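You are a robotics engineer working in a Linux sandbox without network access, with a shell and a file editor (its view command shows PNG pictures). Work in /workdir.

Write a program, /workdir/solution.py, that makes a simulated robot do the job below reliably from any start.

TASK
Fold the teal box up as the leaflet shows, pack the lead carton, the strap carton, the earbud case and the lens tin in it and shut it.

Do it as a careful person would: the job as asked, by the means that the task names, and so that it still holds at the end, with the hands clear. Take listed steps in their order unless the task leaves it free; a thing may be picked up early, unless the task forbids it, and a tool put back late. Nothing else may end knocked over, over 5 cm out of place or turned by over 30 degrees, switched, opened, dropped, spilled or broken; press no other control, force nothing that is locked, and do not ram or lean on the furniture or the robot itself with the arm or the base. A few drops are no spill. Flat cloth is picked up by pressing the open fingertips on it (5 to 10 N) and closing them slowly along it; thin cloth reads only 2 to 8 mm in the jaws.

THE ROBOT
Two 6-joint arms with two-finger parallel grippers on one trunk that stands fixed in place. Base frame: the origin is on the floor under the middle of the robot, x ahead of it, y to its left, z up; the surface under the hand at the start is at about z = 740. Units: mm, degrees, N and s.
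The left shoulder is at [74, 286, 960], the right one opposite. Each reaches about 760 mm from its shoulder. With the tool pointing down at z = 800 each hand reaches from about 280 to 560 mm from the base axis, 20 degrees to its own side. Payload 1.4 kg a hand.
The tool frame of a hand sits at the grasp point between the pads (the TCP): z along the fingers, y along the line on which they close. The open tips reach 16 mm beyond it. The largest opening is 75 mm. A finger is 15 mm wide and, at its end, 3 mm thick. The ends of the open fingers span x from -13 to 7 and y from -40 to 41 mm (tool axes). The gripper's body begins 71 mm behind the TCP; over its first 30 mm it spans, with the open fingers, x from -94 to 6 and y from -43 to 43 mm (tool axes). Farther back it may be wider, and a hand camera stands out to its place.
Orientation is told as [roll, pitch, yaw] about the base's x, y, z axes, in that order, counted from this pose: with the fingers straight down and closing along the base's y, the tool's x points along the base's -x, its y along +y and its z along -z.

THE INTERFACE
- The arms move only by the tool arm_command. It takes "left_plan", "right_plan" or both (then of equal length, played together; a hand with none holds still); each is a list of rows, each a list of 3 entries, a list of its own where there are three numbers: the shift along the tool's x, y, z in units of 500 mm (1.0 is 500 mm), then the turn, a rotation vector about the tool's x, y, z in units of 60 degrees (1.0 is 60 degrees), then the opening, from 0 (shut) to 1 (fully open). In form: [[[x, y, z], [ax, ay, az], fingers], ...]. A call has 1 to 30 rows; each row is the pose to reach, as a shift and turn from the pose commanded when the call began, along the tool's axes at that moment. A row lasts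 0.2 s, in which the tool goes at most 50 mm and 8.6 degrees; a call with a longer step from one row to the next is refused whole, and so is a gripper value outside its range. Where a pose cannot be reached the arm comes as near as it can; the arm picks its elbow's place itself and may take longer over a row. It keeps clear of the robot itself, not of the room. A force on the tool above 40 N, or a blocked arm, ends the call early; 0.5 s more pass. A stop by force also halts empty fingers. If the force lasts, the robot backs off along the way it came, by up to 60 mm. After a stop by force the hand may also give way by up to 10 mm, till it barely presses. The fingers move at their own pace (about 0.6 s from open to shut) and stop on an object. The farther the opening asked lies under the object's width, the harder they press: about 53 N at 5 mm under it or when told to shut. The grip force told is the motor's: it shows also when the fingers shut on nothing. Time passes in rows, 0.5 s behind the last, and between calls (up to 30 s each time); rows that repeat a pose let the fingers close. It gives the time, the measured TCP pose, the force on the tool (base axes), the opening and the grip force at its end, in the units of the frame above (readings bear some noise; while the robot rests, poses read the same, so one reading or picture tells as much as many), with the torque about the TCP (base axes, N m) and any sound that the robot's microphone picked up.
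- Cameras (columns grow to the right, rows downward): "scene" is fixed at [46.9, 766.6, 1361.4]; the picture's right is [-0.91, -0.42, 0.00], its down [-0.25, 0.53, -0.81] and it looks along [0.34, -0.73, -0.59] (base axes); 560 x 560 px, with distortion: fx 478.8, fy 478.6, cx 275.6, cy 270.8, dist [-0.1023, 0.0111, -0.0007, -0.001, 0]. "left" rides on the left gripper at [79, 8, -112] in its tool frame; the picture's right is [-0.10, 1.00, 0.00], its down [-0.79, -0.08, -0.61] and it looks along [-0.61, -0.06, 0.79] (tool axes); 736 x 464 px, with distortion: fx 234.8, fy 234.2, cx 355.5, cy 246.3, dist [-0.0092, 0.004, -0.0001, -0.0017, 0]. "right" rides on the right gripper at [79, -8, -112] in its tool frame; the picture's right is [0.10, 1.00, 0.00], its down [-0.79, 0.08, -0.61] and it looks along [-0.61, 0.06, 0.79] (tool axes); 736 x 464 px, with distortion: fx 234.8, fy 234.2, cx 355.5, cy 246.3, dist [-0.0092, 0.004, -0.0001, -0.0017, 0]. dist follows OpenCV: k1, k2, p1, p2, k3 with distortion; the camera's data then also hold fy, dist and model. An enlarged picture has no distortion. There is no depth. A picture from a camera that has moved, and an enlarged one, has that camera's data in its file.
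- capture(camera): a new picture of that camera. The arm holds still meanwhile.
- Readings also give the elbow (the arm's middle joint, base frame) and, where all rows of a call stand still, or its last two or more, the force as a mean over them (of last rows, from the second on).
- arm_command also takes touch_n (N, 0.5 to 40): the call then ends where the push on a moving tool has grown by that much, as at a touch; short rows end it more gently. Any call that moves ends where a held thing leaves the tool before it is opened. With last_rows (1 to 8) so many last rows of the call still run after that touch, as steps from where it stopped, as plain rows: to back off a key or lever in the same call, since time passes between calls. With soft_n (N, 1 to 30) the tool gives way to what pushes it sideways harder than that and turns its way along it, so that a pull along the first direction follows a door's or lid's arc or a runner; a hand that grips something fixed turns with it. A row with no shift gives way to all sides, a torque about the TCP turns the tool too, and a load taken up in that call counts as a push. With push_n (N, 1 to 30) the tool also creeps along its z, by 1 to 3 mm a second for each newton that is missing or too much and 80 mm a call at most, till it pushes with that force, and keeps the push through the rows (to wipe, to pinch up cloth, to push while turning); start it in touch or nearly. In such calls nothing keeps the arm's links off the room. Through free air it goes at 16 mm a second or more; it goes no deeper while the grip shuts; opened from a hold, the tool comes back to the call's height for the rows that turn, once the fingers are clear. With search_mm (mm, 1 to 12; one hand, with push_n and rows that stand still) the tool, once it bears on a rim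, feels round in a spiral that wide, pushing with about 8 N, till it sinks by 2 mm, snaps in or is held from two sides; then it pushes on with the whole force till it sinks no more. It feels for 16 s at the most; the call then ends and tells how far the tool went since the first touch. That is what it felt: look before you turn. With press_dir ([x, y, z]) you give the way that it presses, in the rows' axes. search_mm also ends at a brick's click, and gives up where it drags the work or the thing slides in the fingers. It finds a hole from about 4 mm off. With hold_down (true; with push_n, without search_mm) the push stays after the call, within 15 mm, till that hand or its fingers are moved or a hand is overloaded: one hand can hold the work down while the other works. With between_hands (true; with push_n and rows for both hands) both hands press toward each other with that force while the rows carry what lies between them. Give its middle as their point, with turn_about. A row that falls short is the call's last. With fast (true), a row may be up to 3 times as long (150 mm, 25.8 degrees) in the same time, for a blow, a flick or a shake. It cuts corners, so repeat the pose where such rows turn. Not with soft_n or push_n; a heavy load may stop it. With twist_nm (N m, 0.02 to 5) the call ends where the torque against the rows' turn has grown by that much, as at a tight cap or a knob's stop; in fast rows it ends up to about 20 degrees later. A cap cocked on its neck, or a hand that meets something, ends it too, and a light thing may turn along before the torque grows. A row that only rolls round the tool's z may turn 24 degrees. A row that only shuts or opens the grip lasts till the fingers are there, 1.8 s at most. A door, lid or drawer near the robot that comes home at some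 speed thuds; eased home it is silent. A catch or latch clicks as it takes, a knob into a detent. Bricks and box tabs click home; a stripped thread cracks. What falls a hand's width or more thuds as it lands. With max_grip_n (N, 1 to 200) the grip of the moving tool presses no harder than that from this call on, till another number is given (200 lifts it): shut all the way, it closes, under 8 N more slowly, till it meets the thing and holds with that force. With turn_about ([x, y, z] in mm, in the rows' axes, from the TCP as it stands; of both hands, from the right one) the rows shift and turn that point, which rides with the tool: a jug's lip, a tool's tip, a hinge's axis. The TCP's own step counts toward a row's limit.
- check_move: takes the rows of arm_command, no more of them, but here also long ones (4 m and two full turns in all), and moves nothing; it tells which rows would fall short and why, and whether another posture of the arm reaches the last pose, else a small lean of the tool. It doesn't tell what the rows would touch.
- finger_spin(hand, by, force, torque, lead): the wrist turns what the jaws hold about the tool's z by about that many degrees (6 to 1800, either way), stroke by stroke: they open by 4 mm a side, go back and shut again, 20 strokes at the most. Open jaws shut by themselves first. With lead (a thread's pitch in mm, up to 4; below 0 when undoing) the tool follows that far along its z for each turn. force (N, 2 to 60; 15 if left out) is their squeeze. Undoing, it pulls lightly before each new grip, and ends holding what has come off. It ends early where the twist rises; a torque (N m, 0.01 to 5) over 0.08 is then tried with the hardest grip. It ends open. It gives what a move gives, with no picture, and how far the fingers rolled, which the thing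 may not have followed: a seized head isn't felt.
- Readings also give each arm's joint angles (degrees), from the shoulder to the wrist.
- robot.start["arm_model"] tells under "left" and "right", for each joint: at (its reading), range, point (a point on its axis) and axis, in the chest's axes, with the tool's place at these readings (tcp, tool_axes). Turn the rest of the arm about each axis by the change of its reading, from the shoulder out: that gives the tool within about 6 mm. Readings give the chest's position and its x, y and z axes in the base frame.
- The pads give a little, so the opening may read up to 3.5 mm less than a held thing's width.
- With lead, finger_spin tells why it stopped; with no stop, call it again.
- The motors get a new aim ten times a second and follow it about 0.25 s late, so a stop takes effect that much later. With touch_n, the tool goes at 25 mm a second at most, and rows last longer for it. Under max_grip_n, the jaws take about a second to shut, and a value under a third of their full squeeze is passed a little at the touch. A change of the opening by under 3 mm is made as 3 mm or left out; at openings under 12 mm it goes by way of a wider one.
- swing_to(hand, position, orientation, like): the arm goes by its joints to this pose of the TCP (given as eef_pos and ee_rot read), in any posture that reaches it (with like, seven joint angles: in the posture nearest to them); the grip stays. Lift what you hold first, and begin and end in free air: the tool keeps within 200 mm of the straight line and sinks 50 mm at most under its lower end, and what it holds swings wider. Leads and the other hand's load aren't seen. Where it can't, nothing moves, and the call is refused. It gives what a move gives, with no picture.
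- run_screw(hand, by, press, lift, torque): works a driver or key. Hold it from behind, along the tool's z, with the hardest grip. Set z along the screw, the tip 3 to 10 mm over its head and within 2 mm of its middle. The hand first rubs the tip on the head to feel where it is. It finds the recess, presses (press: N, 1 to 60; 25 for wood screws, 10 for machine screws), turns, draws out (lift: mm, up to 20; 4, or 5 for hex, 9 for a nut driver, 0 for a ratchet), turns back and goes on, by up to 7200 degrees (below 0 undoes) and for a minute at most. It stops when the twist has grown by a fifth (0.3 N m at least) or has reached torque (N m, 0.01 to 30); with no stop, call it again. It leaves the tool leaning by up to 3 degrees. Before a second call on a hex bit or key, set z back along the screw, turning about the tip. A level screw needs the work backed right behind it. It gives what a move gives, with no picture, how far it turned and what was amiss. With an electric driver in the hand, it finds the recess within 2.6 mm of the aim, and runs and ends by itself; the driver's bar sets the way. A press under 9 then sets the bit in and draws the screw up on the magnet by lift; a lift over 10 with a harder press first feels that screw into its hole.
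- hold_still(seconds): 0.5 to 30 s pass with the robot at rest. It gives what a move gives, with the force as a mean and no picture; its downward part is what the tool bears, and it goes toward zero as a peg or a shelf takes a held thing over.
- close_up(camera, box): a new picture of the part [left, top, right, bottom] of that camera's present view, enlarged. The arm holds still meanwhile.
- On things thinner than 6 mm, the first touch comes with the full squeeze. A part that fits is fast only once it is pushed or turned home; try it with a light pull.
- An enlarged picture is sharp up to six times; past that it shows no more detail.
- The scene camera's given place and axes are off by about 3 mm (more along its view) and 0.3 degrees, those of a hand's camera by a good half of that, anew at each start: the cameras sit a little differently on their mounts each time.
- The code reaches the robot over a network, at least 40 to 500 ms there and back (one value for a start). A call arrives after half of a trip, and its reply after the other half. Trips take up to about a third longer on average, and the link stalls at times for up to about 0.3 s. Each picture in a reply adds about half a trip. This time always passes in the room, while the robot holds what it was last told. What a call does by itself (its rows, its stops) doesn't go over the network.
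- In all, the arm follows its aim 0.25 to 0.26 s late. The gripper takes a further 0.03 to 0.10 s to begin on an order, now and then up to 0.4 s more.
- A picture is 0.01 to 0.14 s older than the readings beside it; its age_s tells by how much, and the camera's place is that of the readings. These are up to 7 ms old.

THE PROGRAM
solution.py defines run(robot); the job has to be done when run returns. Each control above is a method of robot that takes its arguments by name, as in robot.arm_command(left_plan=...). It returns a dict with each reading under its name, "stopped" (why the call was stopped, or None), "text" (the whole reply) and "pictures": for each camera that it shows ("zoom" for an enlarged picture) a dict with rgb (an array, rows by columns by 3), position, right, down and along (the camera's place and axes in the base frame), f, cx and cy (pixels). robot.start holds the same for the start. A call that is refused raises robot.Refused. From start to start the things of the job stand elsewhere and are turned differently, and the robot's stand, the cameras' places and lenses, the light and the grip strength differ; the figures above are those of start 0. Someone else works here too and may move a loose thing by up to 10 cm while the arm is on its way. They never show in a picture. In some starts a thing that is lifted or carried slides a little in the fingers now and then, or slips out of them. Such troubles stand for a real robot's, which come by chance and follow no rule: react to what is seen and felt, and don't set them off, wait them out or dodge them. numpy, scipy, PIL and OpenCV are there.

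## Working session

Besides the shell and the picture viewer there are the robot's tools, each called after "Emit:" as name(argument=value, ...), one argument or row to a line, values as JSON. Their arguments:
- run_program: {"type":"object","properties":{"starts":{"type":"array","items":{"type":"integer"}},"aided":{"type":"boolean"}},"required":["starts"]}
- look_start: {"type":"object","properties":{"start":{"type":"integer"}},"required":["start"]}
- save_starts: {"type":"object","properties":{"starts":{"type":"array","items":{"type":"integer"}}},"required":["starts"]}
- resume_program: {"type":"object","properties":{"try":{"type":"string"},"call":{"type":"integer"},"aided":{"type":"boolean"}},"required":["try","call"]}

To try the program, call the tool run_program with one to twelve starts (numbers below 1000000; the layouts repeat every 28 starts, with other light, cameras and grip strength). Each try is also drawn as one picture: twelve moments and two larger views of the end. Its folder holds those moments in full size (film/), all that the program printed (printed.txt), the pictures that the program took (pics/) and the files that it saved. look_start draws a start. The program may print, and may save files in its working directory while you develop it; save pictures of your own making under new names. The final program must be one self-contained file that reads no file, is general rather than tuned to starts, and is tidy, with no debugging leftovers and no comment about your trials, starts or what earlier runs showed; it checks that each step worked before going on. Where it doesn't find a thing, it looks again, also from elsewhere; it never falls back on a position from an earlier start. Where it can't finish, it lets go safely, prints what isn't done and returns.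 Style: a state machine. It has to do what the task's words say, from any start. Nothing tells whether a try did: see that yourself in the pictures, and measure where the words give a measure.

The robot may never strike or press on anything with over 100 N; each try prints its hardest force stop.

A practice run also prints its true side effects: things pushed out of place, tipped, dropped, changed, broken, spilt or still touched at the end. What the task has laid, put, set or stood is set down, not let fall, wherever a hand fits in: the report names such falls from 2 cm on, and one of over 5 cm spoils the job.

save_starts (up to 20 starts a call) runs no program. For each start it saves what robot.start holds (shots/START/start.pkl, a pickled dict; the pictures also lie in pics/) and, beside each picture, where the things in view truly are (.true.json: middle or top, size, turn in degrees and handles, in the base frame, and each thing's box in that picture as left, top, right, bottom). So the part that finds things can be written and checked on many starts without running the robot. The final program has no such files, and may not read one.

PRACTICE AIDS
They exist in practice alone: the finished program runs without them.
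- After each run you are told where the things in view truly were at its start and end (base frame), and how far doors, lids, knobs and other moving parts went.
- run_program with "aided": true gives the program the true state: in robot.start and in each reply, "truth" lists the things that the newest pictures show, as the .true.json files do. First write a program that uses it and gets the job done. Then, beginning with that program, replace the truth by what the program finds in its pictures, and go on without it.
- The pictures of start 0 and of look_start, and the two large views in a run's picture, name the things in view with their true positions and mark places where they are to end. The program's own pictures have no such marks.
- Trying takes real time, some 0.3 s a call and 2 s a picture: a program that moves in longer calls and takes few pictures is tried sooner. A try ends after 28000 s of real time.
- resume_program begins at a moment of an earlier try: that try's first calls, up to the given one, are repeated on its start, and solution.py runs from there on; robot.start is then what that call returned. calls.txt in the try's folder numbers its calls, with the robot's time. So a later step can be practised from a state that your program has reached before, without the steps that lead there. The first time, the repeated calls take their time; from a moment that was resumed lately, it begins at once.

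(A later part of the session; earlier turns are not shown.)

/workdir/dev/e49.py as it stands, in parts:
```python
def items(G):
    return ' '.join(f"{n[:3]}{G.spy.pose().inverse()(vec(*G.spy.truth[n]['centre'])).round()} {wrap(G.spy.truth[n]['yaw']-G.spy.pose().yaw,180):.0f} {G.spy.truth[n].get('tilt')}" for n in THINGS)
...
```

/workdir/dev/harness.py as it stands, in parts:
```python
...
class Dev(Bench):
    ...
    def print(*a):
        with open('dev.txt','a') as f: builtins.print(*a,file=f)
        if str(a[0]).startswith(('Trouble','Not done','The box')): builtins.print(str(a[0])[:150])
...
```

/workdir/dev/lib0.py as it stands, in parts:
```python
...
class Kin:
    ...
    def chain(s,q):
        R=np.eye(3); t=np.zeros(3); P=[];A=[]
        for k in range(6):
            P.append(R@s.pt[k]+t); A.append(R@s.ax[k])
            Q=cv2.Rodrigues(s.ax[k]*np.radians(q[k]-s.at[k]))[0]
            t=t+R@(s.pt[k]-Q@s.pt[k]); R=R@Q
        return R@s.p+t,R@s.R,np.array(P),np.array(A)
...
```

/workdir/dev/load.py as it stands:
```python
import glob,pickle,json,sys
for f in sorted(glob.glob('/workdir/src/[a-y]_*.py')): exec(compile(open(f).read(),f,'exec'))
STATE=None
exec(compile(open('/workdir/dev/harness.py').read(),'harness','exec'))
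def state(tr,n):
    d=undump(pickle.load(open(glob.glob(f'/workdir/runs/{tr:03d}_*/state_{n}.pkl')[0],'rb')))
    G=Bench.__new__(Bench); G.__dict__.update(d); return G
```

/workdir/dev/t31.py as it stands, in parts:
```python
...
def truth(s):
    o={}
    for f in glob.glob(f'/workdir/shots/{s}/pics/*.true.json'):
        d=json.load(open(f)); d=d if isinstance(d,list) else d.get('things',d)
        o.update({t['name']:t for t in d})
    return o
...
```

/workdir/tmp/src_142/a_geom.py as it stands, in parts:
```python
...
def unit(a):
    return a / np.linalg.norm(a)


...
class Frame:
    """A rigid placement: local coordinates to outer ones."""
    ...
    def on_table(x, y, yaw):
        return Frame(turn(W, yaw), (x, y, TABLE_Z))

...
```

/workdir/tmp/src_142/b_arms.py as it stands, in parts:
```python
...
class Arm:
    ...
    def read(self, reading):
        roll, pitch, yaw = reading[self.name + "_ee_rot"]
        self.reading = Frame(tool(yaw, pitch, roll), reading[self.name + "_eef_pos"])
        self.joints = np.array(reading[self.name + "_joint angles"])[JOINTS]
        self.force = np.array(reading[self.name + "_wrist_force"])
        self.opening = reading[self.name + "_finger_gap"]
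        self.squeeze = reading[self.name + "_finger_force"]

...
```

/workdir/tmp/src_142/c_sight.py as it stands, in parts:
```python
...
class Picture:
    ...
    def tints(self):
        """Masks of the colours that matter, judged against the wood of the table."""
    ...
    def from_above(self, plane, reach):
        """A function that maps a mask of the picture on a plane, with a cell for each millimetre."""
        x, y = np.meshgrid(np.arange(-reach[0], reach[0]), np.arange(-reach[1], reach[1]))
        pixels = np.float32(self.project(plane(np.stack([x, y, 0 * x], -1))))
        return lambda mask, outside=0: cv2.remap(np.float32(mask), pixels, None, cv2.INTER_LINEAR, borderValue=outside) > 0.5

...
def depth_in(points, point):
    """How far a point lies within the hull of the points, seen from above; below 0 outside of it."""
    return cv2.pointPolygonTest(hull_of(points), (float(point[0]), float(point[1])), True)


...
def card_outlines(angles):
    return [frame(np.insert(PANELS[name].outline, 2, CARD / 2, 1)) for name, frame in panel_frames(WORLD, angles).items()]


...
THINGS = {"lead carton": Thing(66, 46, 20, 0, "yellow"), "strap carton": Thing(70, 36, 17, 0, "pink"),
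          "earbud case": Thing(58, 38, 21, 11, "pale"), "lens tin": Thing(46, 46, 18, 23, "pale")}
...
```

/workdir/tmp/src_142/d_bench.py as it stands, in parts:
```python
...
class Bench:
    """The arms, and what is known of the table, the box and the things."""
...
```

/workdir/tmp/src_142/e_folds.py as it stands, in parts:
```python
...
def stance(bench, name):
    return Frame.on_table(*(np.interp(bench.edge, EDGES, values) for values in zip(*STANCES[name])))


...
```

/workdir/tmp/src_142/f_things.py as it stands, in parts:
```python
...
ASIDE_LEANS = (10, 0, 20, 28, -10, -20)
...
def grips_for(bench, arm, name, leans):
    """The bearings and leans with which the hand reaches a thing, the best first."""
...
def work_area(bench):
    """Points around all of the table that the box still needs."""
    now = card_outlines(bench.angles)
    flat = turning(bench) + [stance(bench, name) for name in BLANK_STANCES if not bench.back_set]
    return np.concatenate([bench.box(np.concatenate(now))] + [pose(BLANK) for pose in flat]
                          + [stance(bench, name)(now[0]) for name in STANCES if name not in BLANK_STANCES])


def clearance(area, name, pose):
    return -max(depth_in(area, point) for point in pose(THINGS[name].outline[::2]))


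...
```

View /workdir/tmp/a.png

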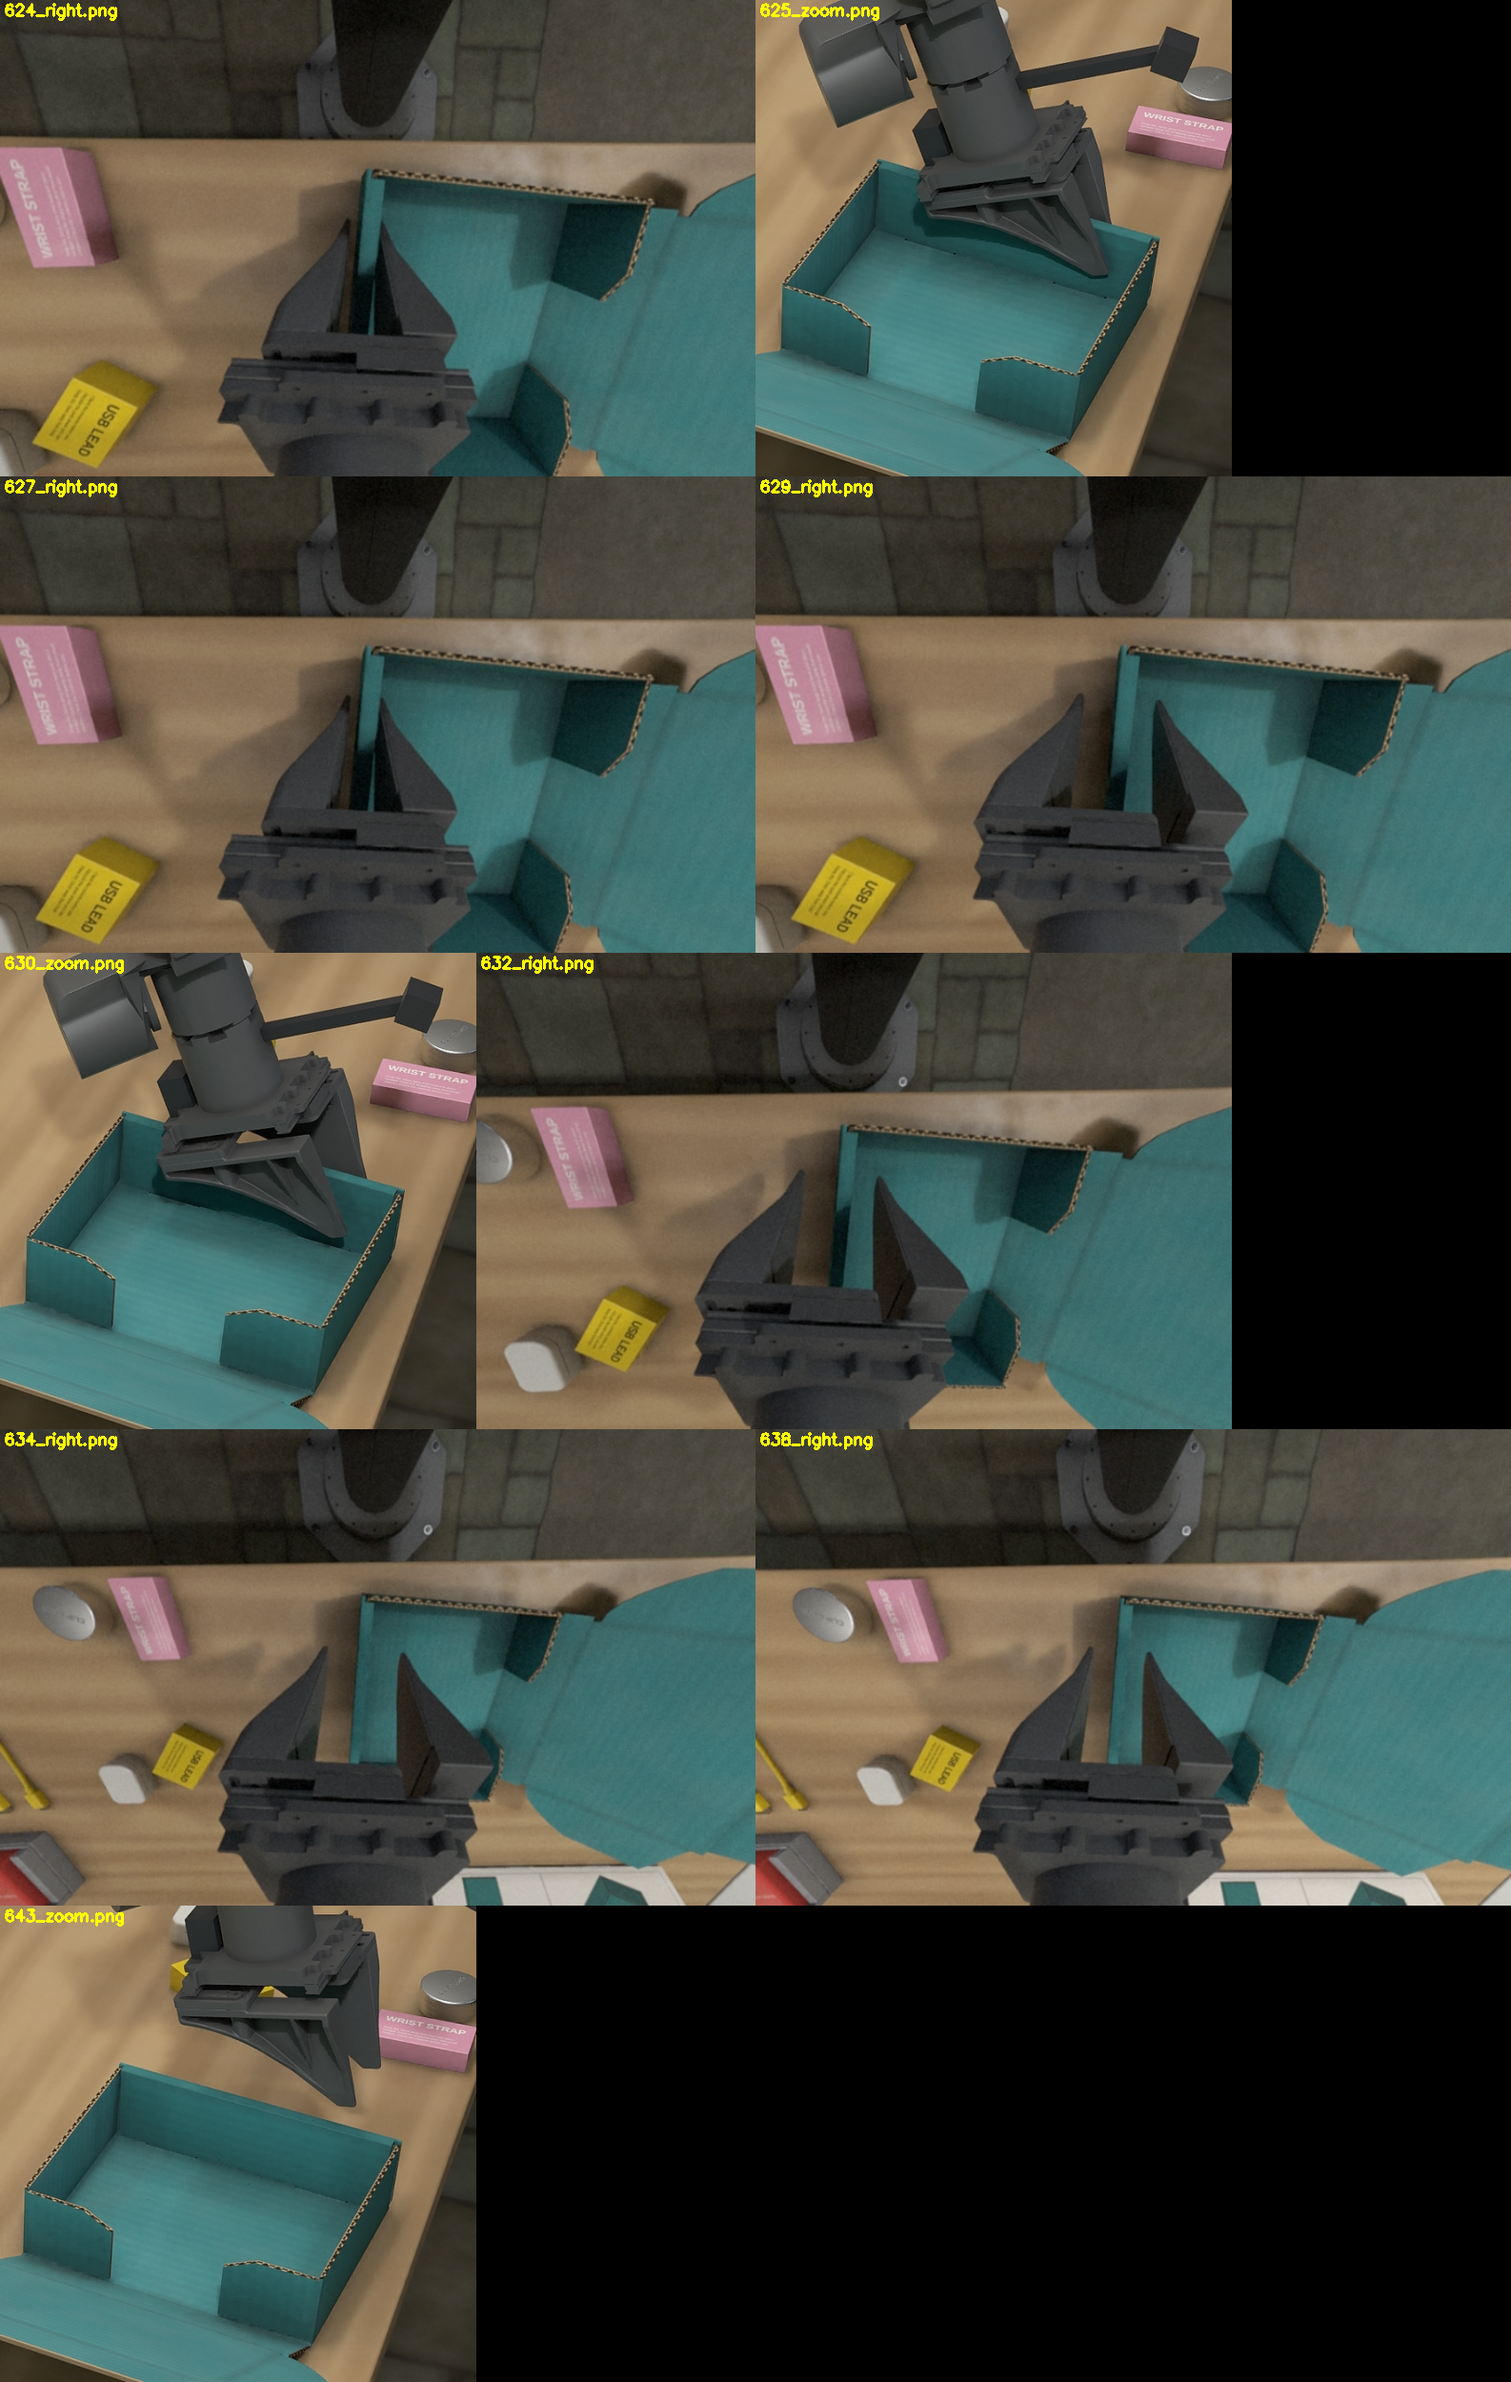

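```bash
cd /workdir && cat dev/t86.py | head -30; cat dev/mc.py; cat dev/dry.py | head -80; ls shots | tr '\n' ' '; python3 - <<'EOF'
import json,glob
print(open('/workdir/shots/143/pics/000_scene.true.json').read()[:900])
EOF
```

```text
exec(open('/workdir/dev/load.py').read())
from PIL import Image
def note(*a): pass
def pic(run,start,n):
    f=glob.glob(f'/workdir/runs/{run:03d}_start{start}/pics/{n:03d}_*.png')[0]
    d=json.load(open(f[:-4]+'.json')); d['rgb']=np.array(Image.open(f).convert('RGB')); return Picture(d),f
if __name__=='__main__':
    run,start=int(sys.argv[1]),int(sys.argv[2])
    ang=dict.fromkeys(HINGES,0.0)
    P,_=pic(run,start,6); pose,merit=find_box(P,ang,{},range(0,360,45)); print(pose.t,pose.yaw,merit)
    P,_=pic(run,start,7); fit=measure_box(P,pose,ang,{}); print(fit.pose.t,fit.pose.yaw,fit.matched,fit.share); box=fit.pose.laid_flat()
    for n in (10,12,15,17,20,26,28,31,33,36):
        P,f=pic(run,start,n); fit=measure_box(P,box,ang,{},ROUGH); print(f[-14:],fit.pose.t.round(),round(fit.pose.yaw,1),fit.matched,round(fit.share,2))
    P,_=pic(run,start,40); pose,merit=find_box(P,ang,{},range(0,360,45)); print(pose.t,pose.yaw,merit)
    P,_=pic(run,start,41); fit=measure_box(P,pose,ang,{}); print(fit.pose.t,fit.pose.yaw,fit.matched,fit.share)
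"""kinematic dry run: the arms go where they aim, things follow; python3 dev/dry.py start..."""
import os,sys
QUIET=True; FIRST,LAST=int(sys.argv[1]),int(sys.argv[2]); K=float(sys.argv[3]); THINGS_TOO='-t' in sys.argv
__name__='x'; exec(open('/workdir/dev/t31.py').read())
if QUIET:
    def note(*a): pass
rows=[0]
def call(self,control,**a):
    rows[0]+=max([len(v)*.2+.7 for k,v in a.items() if k.endswith('_plan')]+[a.get('seconds',0)])
    for arm in (self.left,self.right):
        arm.joints=arm.aim; arm.reading=arm.chain.forward(arm.aim)[0]; arm.opening=max(arm.gap,8.0 if state.startswith('lock') else 2.0); arm.force=-arm.load[:3]
    self.clicks+=.2
    return {'stopped':None,'text':''}
def balls(arm,q):
    tcp,p,_=arm.chain.forward(q); segs=[(p[2],p[3],35),(p[3],tcp(vec(0,0,-100)),35),(tcp(vec(0,0,-70)),tcp.t,15),(tcp(vec(0,0,-112)),tcp(vec(79,0,-112)),20),(tcp(vec(0,0,-85)),tcp(vec(-70,0,-85)),30)]
    return np.array([(*(a+(b-a)*s),r) for a,b,r in segs for s in np.linspace(0,1,4)]),np.hypot(*(p[5]-p[0])[:2])
_play=Arms.play; NEAREST={}
def play(self,steps,**o):
    if '-c' in sys.argv:
      n=max(map(len,steps.values()))
      for k in list(range(0,n,3))+[n-1]:
        (a,r1),(b,r2)=(balls(arm,steps[arm][min(k,len(steps[arm])-1)][0] if arm in steps else arm.aim) for arm in (self.left,self.right))
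        d=(np.linalg.norm(a[:,None,:3]-b[None,:,:3],axis=2)-a[:,None,3]-b[None,:,3]).min()
        if d<35 or min(r1,r2)<70:
            key=(state,'/'.join(f.name for f in __import__('traceback').extract_stack()[-5:-1])); NEAREST[key]=min(NEAREST.get(key,(999,)),(round(d),round(min(r1,r2))))
    _play(self,steps,**o)
Arms.play=play
Arms.call=call; Arms.picture=lambda s,*a:None
Bench.check_grip=staticmethod(lambda *a:None)
Bench.look=lambda s,*a,**k:None
Bench.calibrate=lambda s:None
def _loc(s,*a,**k):
    if hasattr(s,'on'): s.box=Frame(s.box.R,s.box.t+.7*(s.box(s.tip(s.left))-s.on)*(1,1,0)); del s.on
    s.park(s.left,s.right)
Bench.locate=_loc
Bench.examine=lambda s,r,v:look_at(s,v)
def look_at(G,views):
    G.locate(); at,arm=next((at,arm) for at in views for arm in (G.right,G.left) if arm.reaches(G.box,[at])); G.travel(arm,at,150); G.park(arm)
_vf=Bench.view_from
def _view(s,*a): LOG.append('VIEW'); return _vf(s,*a)
Bench.view_from=_view
_po=Bench.press_on
def _press(s,arm,at,f):
    r=_po(s,arm,at,f)
    if sys._getframe(1).f_code.co_name=='slide': s.on=s.box(s.tip(arm))
    return r
Bench.press_on=_press
def survey(b):
    b.park(b.left,b.right); b.things={k:v for k,v in b.things.items() if k not in b.packed}; return [b.scene]
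def sight(*a): pass
_pick=pick_up
def pick_up(b,arm,name,bearing,lean):
    LOG.append(f'{name[:4]}{lean}')
    try: _pick(b,arm,name,bearing,lean)
    except Trouble as t:
        if 'properly' not in str(t): raise
        b.arms.move(WORLD,{arm:[astride(b.things[name],bearing,lean,35)]})
def take_stock(b):
    b.travel(b.right, b.drawn_in(b.right, At(vec(0, 0, 100), leaning(NEAR, 5), OPEN)), 100)
    b.packed={k for k,p in b.things.items() if (np.abs(b.box.inverse()(p.t))<(85,65,9)).all()}|b.packed
_rake=rake; _note=note
def rake(b,p,name):
    global note
    got=[]; note=lambda *a:got.append(a)
    try: _rake(b,p,name)
    finally: note=_note
    for a in got:
        if a[0]=='rake' and a[1]==name: b.things[name]=Frame(t=a[4]*(.4 if a[3][1] else 1))@b.things[name]; LOG.append(f'RAKE-{name[:4]}{a[2]}{a[3]}{a[4][:2].round()}')
def free_table(b,picture,name):
    shift=vec(*TABLE_REACH,0)-TABLE.t; free=FREE.copy()
    for o in card_outlines(b.angles): free[filled(free.shape,(b.box(o)+shift)[:,:2])]=0
    for key,pose in b.things.items():
        if key!=name: free[filled(free.shape,hull_of(pose(THINGS[key].outline*1.1)+shift))]=0
    return free
_free=open('/workdir/src/f_things.py').read(); _g=dict(globals()); exec(_free,_g)
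_tuck=tuck_flap
def tuck_flap(b,t): _tuck(b,t); return True
def look_from(G,state):
    if STATES[state].views:
        c=[(k,arm) for k,at in enumerate(STATES[state].views) for arm in (G.right,G.left) if arm.reaches(G.box,[at])]
        if not c: LOG.append('NOVIEW '+state); return
        if c[0][0]: LOG.append(f'{short(state)[-4:]}:{c[0][0]}{c[0][1].name[0]}')
        G.travel(c[0][1],STATES[state].views[c[0][0]],150); G.park(c[0][1])
    if '-p' in sys.argv: G.pinches*=9

import traceback
_settle=Arms.settle
_carry=Bench.carry
def carry(s,arm,goal):
    _carry(s,arm,goal); s.drift=True
Bench.carry=carry
def _loc(s,*a,**k):
    if hasattr(s,'on'): s.box=Frame(s.box.R,s.box.t+.7*(s.box(s.tip(s.left))-s.on)*(1,1,0)); del s.on
    s.park(s.left,s.right)
    d=rng.normal(size=3)*K*(vec(6,6,1.7) if getattr(s,'drift',0) else vec(2,2,.6)); s.drift=False
    s.box=s.box.laid_flat(); s.box=Frame.on_table(s.box.t[0]+d[0],s.box.t[1]+d[1],s.box.yaw+d[2])
Bench.locate=_loc
def _look(s,*a,**k):
    b=s.box.laid_flat(); s.box=b@Frame(from_rotvec(rng.normal(size=3)*.5*K),rng.normal(size=3)*2*K)
Bench.look=_look
Arms.short_rows=staticmethod(lambda poses:[{arm:own[-1] for arm,own in poses.items()}])
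if not THINGS_TOO:
    def clear_way(b): pass
    def pack_one(b): b.packed=set(THINGS)
for seed in range(FIRST,LAST):
    rng=np.random.default_rng(seed); s=seed%28
    class Fake: start=pickle.load(open(f'/workdir/shots/{s}/start.pkl','rb')); Refused=KeyError
    T=truth(s); G=Bench(Fake); b=T['teal box']; G.box=Frame.on_table(*b['centre'][:2],b['yaw']); rows[0]=0; LOG=[]
    for arm in (G.left,G.right): arm.chain.offsets=vec(0,-.3,1,0,0,0)+rng.normal(size=6)*vec(1.5,.45,.9,2.3,1.4,2.1)*K
    G.things={n:Frame.on_table(*T[n]['centre'][:2],T[n]['yaw']) for n in THINGS} if THINGS_TOO else {}
    if THINGS_TOO:
        G.edge=135; FREE=_g['free_table'](G,[G.scene],None); G.edge=None; shift=vec(*TABLE_REACH,0)-TABLE.t
        for pose in G.things.values(): cv2.circle(FREE,tuple((pose.t+shift)[:2].astype(int)),46,1,-1)
        FREE|=cv2.dilate(np.uint8(G.scene.from_above(TABLE,TABLE_REACH)(G.scene.teal>.25)),np.ones((15,15)))
        ys=[t['centre'][1] for n,t in T.items() if 'plug' in n or n=='yellow lead']; lim=max(ys+[-520])+(20 if any(n=='yellow lead' for n in T) else 70)
        FREE[int(lim+shift[1]):,:int(600+shift[0])]=1; FREE[:int(lim+shift[1])]=0
    state='find the box'; tries=Counter(); fails=Counter()
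    while state and tries[state]<8:
        tries[state]+=1
        try: STATES[state].action(G)
        except Trouble as t:
            fails[state,'/'.join(f.name for f in traceback.extract_tb(t.__traceback__)[1:] if f.name not in ('<lambda>','<dictcomp>')),re.sub(r'\[.*','',str(t))]+=1; G.let_all_go()
        try: G.locate(); look_from(G,state)
        except Trouble as t: fails[state,'examine',str(t)]+=1; G.let_all_go()
        if state=='turn the box round' and not turning(G): G.angles['right side']=55
        if state=='find the box':
            G.edge+=rng.normal()*5
            if THINGS_TOO: FREE[:,:max(0,int(G.edge+shift[0]))]=0
        state=following(G,state)
    print(seed,s,round(G.edge),'FAIL' if state else 'ok',*[f'{k}x{v}' for k,v in fails.items()],(G.left.chain.offsets.round(1),G.right.chain.offsets.round(1),G.box.t.round(),round(G.box.yaw)) if state else '',flush=True)
"""kinematic dry run: the arms go where they aim, things follow; python3 dev/dry.py start..."""
import os,sys
starts=[int(a) for a in sys.argv[1:] if a.isdigit()]; QUIET='-q' in sys.argv
__name__='x'; exec(open('/workdir/dev/t31.py').read())
if QUIET:
    def note(*a): pass
rows=[0]
def call(self,control,**a):
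    rows[0]+=max([len(v)*.2+.7 for k,v in a.items() if k.endswith('_plan')]+[a.get('seconds',0)])
    for arm in (self.left,self.right):
        arm.joints=arm.aim; arm.reading=arm.chain.forward(arm.aim)[0]; arm.opening=max(arm.gap,8.0 if state.startswith('lock') else 2.0); arm.force=-arm.load[:3]
    self.clicks+=.2
    return {'stopped':None,'text':''}
def balls(arm,q):
    tcp,p,_=arm.chain.forward(q); segs=[(p[2],p[3],35),(p[3],tcp(vec(0,0,-100)),35),(tcp(vec(0,0,-70)),tcp.t,15),(tcp(vec(0,0,-112)),tcp(vec(79,0,-112)),20),(tcp(vec(0,0,-85)),tcp(vec(-70,0,-85)),30)]
    return np.array([(*(a+(b-a)*s),r) for a,b,r in segs for s in np.linspace(0,1,4)]),np.hypot(*(p[5]-p[0])[:2])
_play=Arms.play; NEAREST={}
def play(self,steps,**o):
    if '-c' in sys.argv:
      n=max(map(len,steps.values()))
      for k in list(range(0,n,3))+[n-1]:
        (a,r1),(b,r2)=(balls(arm,steps[arm][min(k,len(steps[arm])-1)][0] if arm in steps else arm.aim) for arm in (self.left,self.right))
        d=(np.linalg.norm(a[:,None,:3]-b[None,:,:3],axis=2)-a[:,None,3]-b[None,:,3]).min()
        if d<35 or min(r1,r2)<70:
            key=(state,'/'.join(f.name for f in __import__('traceback').extract_stack()[-5:-1])); NEAREST[key]=min(NEAREST.get(key,(999,)),(round(d),round(min(r1,r2))))
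    _play(self,steps,**o)
Arms.play=play
Arms.call=call; Arms.picture=lambda s,*a:None
Bench.check_grip=staticmethod(lambda *a:None)
Bench.look=lambda s,*a,**k:None
Bench.calibrate=lambda s:None
def _loc(s,*a,**k):
    if hasattr(s,'on'): s.box=Frame(s.box.R,s.box.t+.7*(s.box(s.tip(s.left))-s.on)*(1,1,0)); del s.on
    s.park(s.left,s.right)
Bench.locate=_loc
Bench.examine=lambda s,r,v:look_at(s,v)
def look_at(G,views):
    G.locate(); at,arm=next((at,arm) for at in views for arm in (G.right,G.left) if arm.reaches(G.box,[at])); G.travel(arm,at,150); G.park(arm)
_vf=Bench.view_from
def _view(s,*a): LOG.append('VIEW'); return _vf(s,*a)
Bench.view_from=_view
_po=Bench.press_on
def _press(s,arm,at,f):
    r=_po(s,arm,at,f)
    if sys._getframe(1).f_code.co_name=='slide': s.on=s.box(s.tip(arm))
    return r
Bench.press_on=_press
def survey(b):
    b.park(b.left,b.right); b.things={k:v for k,v in b.things.items() if k not in b.packed}; return [b.scene]
def sight(*a): pass
_pick=pick_up
def pick_up(b,arm,name,bearing,lean):
    LOG.append(f'{name[:4]}{lean}')
    try: _pick(b,arm,name,bearing,lean)
    except Trouble as t:
        if 'properly' not in str(t): raise
        b.arms.move(WORLD,{arm:[astride(b.things[name],bearing,lean,35)]})
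def take_stock(b):
    b.travel(b.right, b.drawn_in(b.right, At(vec(0, 0, 100), leaning(NEAR, 5), OPEN)), 100)
    b.packed={k for k,p in b.things.items() if (np.abs(b.box.inverse()(p.t))<(85,65,9)).all()}|b.packed
_rake=rake; _note=note
def rake(b,p,name):
    global note
    got=[]; note=lambda *a:got.append(a)
    try: _rake(b,p,name)
    finally: note=_note
    for a in got:
        if a[0]=='rake' and a[1]==name: b.things[name]=Frame(t=a[4]*(.4 if a[3][1] else 1))@b.things[name]; LOG.append(f'RAKE-{name[:4]}{a[2]}{a[3]}{a[4][:2].round()}')
def free_table(b,picture,name):
    shift=vec(*TABLE_REACH,0)-TABLE.t; free=FREE.copy()
    for o in card_outlines(b.angles): free[filled(free.shape,(b.box(o)+shift)[:,:2])]=0
    for key,pose in b.things.items():
        if key!=name: free[filled(free.shape,hull_of(pose(THINGS[key].outline*1.1)+shift))]=0
    return free
_free=open('/workdir/src/f_things.py').read(); _g=dict(globals()); exec(_free,_g)
_tuck=tuck_flap
def tuck_flap(b,t): _tuck(b,t); return True
def look_from(G,state):
    if STATES[state].views:
        c=[(k,arm) for k,at in enumerate(STATES[state].views) for arm in (G.right,G.left) if arm.reaches(G.box,[at])]
0 1 10 11 12 13 137 14 141 143 15 16 17 18 19 2 20 21 22 23 24 25 26 27 28 3 34 35 4 46 48 5 54 56 6 62 63 7 76 8 9 {"time_s": 0.0, "things": [{"name": "teal box", "centre": [432.0, 239.0, 741.0], "size": [193.0, 153.0, 3.0], "yaw": 16.0, "tilt": 0, "foot_top_z": [740.0, 743.0], "box": [241, 257, 343, 326]}, {"name": "lead carton", "centre": [380.0, -137.0, 750.0], "size": [66.0, 46.0, 20.0], "yaw": -63.0, "tilt": 0, "foot_top_z": [740.0, 760.0], "box": [359, 169, 382, 194]}, {"name": "teal box inside", "top": [431.0, 240.0, 743.0], "size": [166.0, 116.0], "yaw": 16.0}, {"name": "strap carton", "centre": [336.0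, -39.0, 748.0], "size": [70.0, 36.0, 17.0], "yaw": 165.0, "tilt": 0, "foot_top_z": [740.0, 757.0], "box": [360, 199, 393, 226]}, {"name": "earbud case", "centre": [280.0, 82.0, 750.0], "size": [58.0, 38.0, 21.0], "yaw": 9.0, "tilt": 0, "foot_top_z": [740.0, 761.0], "box": [371, 246, 400, 267]}, {"name": "lens tin", "centre": [660.0, -38.0, 749.0], "size": [46.0, 46.0, 18.0], "yaw": -95.0, "tilt
```

```bash
cd /workdir && cat > dev/t150.py <<'EOF'
__name__='x'; exec(open('/workdir/dev/t31.py').read())
def note(*a): pass
for s in list(range(28))+[143]:
    class Fake: start=pickle.load(open(f'/workdir/shots/{s}/start.pkl','rb')); Refused=KeyError
    T=truth(s); G=Bench(Fake); b=T['teal box']; G.box=Frame.on_table(*b['centre'][:2],b['yaw'])
    G.things={n:Frame.on_table(*T[n]['centre'][:2],T[n]['yaw']) for n in THINGS}
    table = G.scene.from_above(Frame.on_table(500, 150, 0), (400, 350))
    G.edge = 100 + np.argmax(table(G.scene.tints()["wood"] | (G.scene.teal > 0.25)).mean(0) > 0.35)
    area=work_area(G); tray=stance(G,'lid')(card_outlines(G.angles)[0]); sh=G.right.chain.points[0]
    out=[]
    for n,p in G.things.items():
        g=grips_for(G,G.right,n,ASIDE_LEANS)
        if g: continue
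        o=unit((p.t-sh)*(1,1,0)); l=np.cross(W,o)
        d=max(depth_in(tray,p.t-o*k+l*sd) for k in range(40,241,40) for sd in (-50,0,50,100))
        out.append(f'{n[:4]} {p.t[:2].round()} clear={clearance(area,n,p):.0f} shadow={d:.0f}')
    print(s,G.edge,G.box.t[:2].round(),round(G.box.yaw),' | '.join(out))
EOF
python3 dev/t150.py
```

```text
0 250 [411.  96.] 8 
1 244 [479. 168.] 34 
2 265 [443. 135.] 21 lead [640. -77.] clear=-10 shadow=62
3 247 [432. 239.] 16 lens [660. -38.] clear=26 shadow=74
4 291 [455. 130.] 7 lens [615. -84.] clear=-24 shadow=68
5 246 [412. 183.] -2 
6 353 [526.  80.] 18 
7 248 [505. 202.] -168 
8 300 [489. 246.] 3 lead [560.  -9.] clear=-107 shadow=70
9 297 [458.  20.] 14 earb [ 673. -199.] clear=81 shadow=-10
10 302 [523. 106.] 16 earb [ 596. -134.] clear=-15 shadow=43
11 294 [506. 214.] -18 lead [ 659. -133.] clear=33 shadow=37
12 256 [436. 150.] -14 
13 247 [408. 222.] -2 
14 351 [552. 134.] 28 stra [ 648. -208.] clear=64 shadow=-11 | earb [ 765. -116.] clear=94 shadow=9
15 307 [503. 228.] -13 earb [631. -14.] clear=-23 shadow=58
16 243 [389. 210.] 11 stra [587.  56.] clear=-43 shadow=62
17 296 [465. 149.] 31 lens [ 650. -168.] clear=45 shadow=11
18 154 [454. 106.] 170 
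19 281 [423. 229.] 1 stra [ 631. -160.] clear=17 shadow=25 | earb [598. -39.] clear=-45 shadow=55
20 204 [411. 226.] 19 
21 196 [425.  74.] -12 
22 247 [392. 174.] -23 
23 278 [429. 115.] 12 earb [ 680. -118.] clear=43 shadow=38
24 156 [366. 320.] 29 earb [499.  28.] clear=-126 shadow=73
25 346 [491.  51.] 2 stra [ 730. -163.] clear=88 shadow=4 | lens [ 680. -246.] clear=123 shadow=-44
26 191 [451. 101.] 1 
27 248 [482. 164.] 12 
143 244 [432. 239.] 16 lens [660. -38.] clear=26 shadow=74
```

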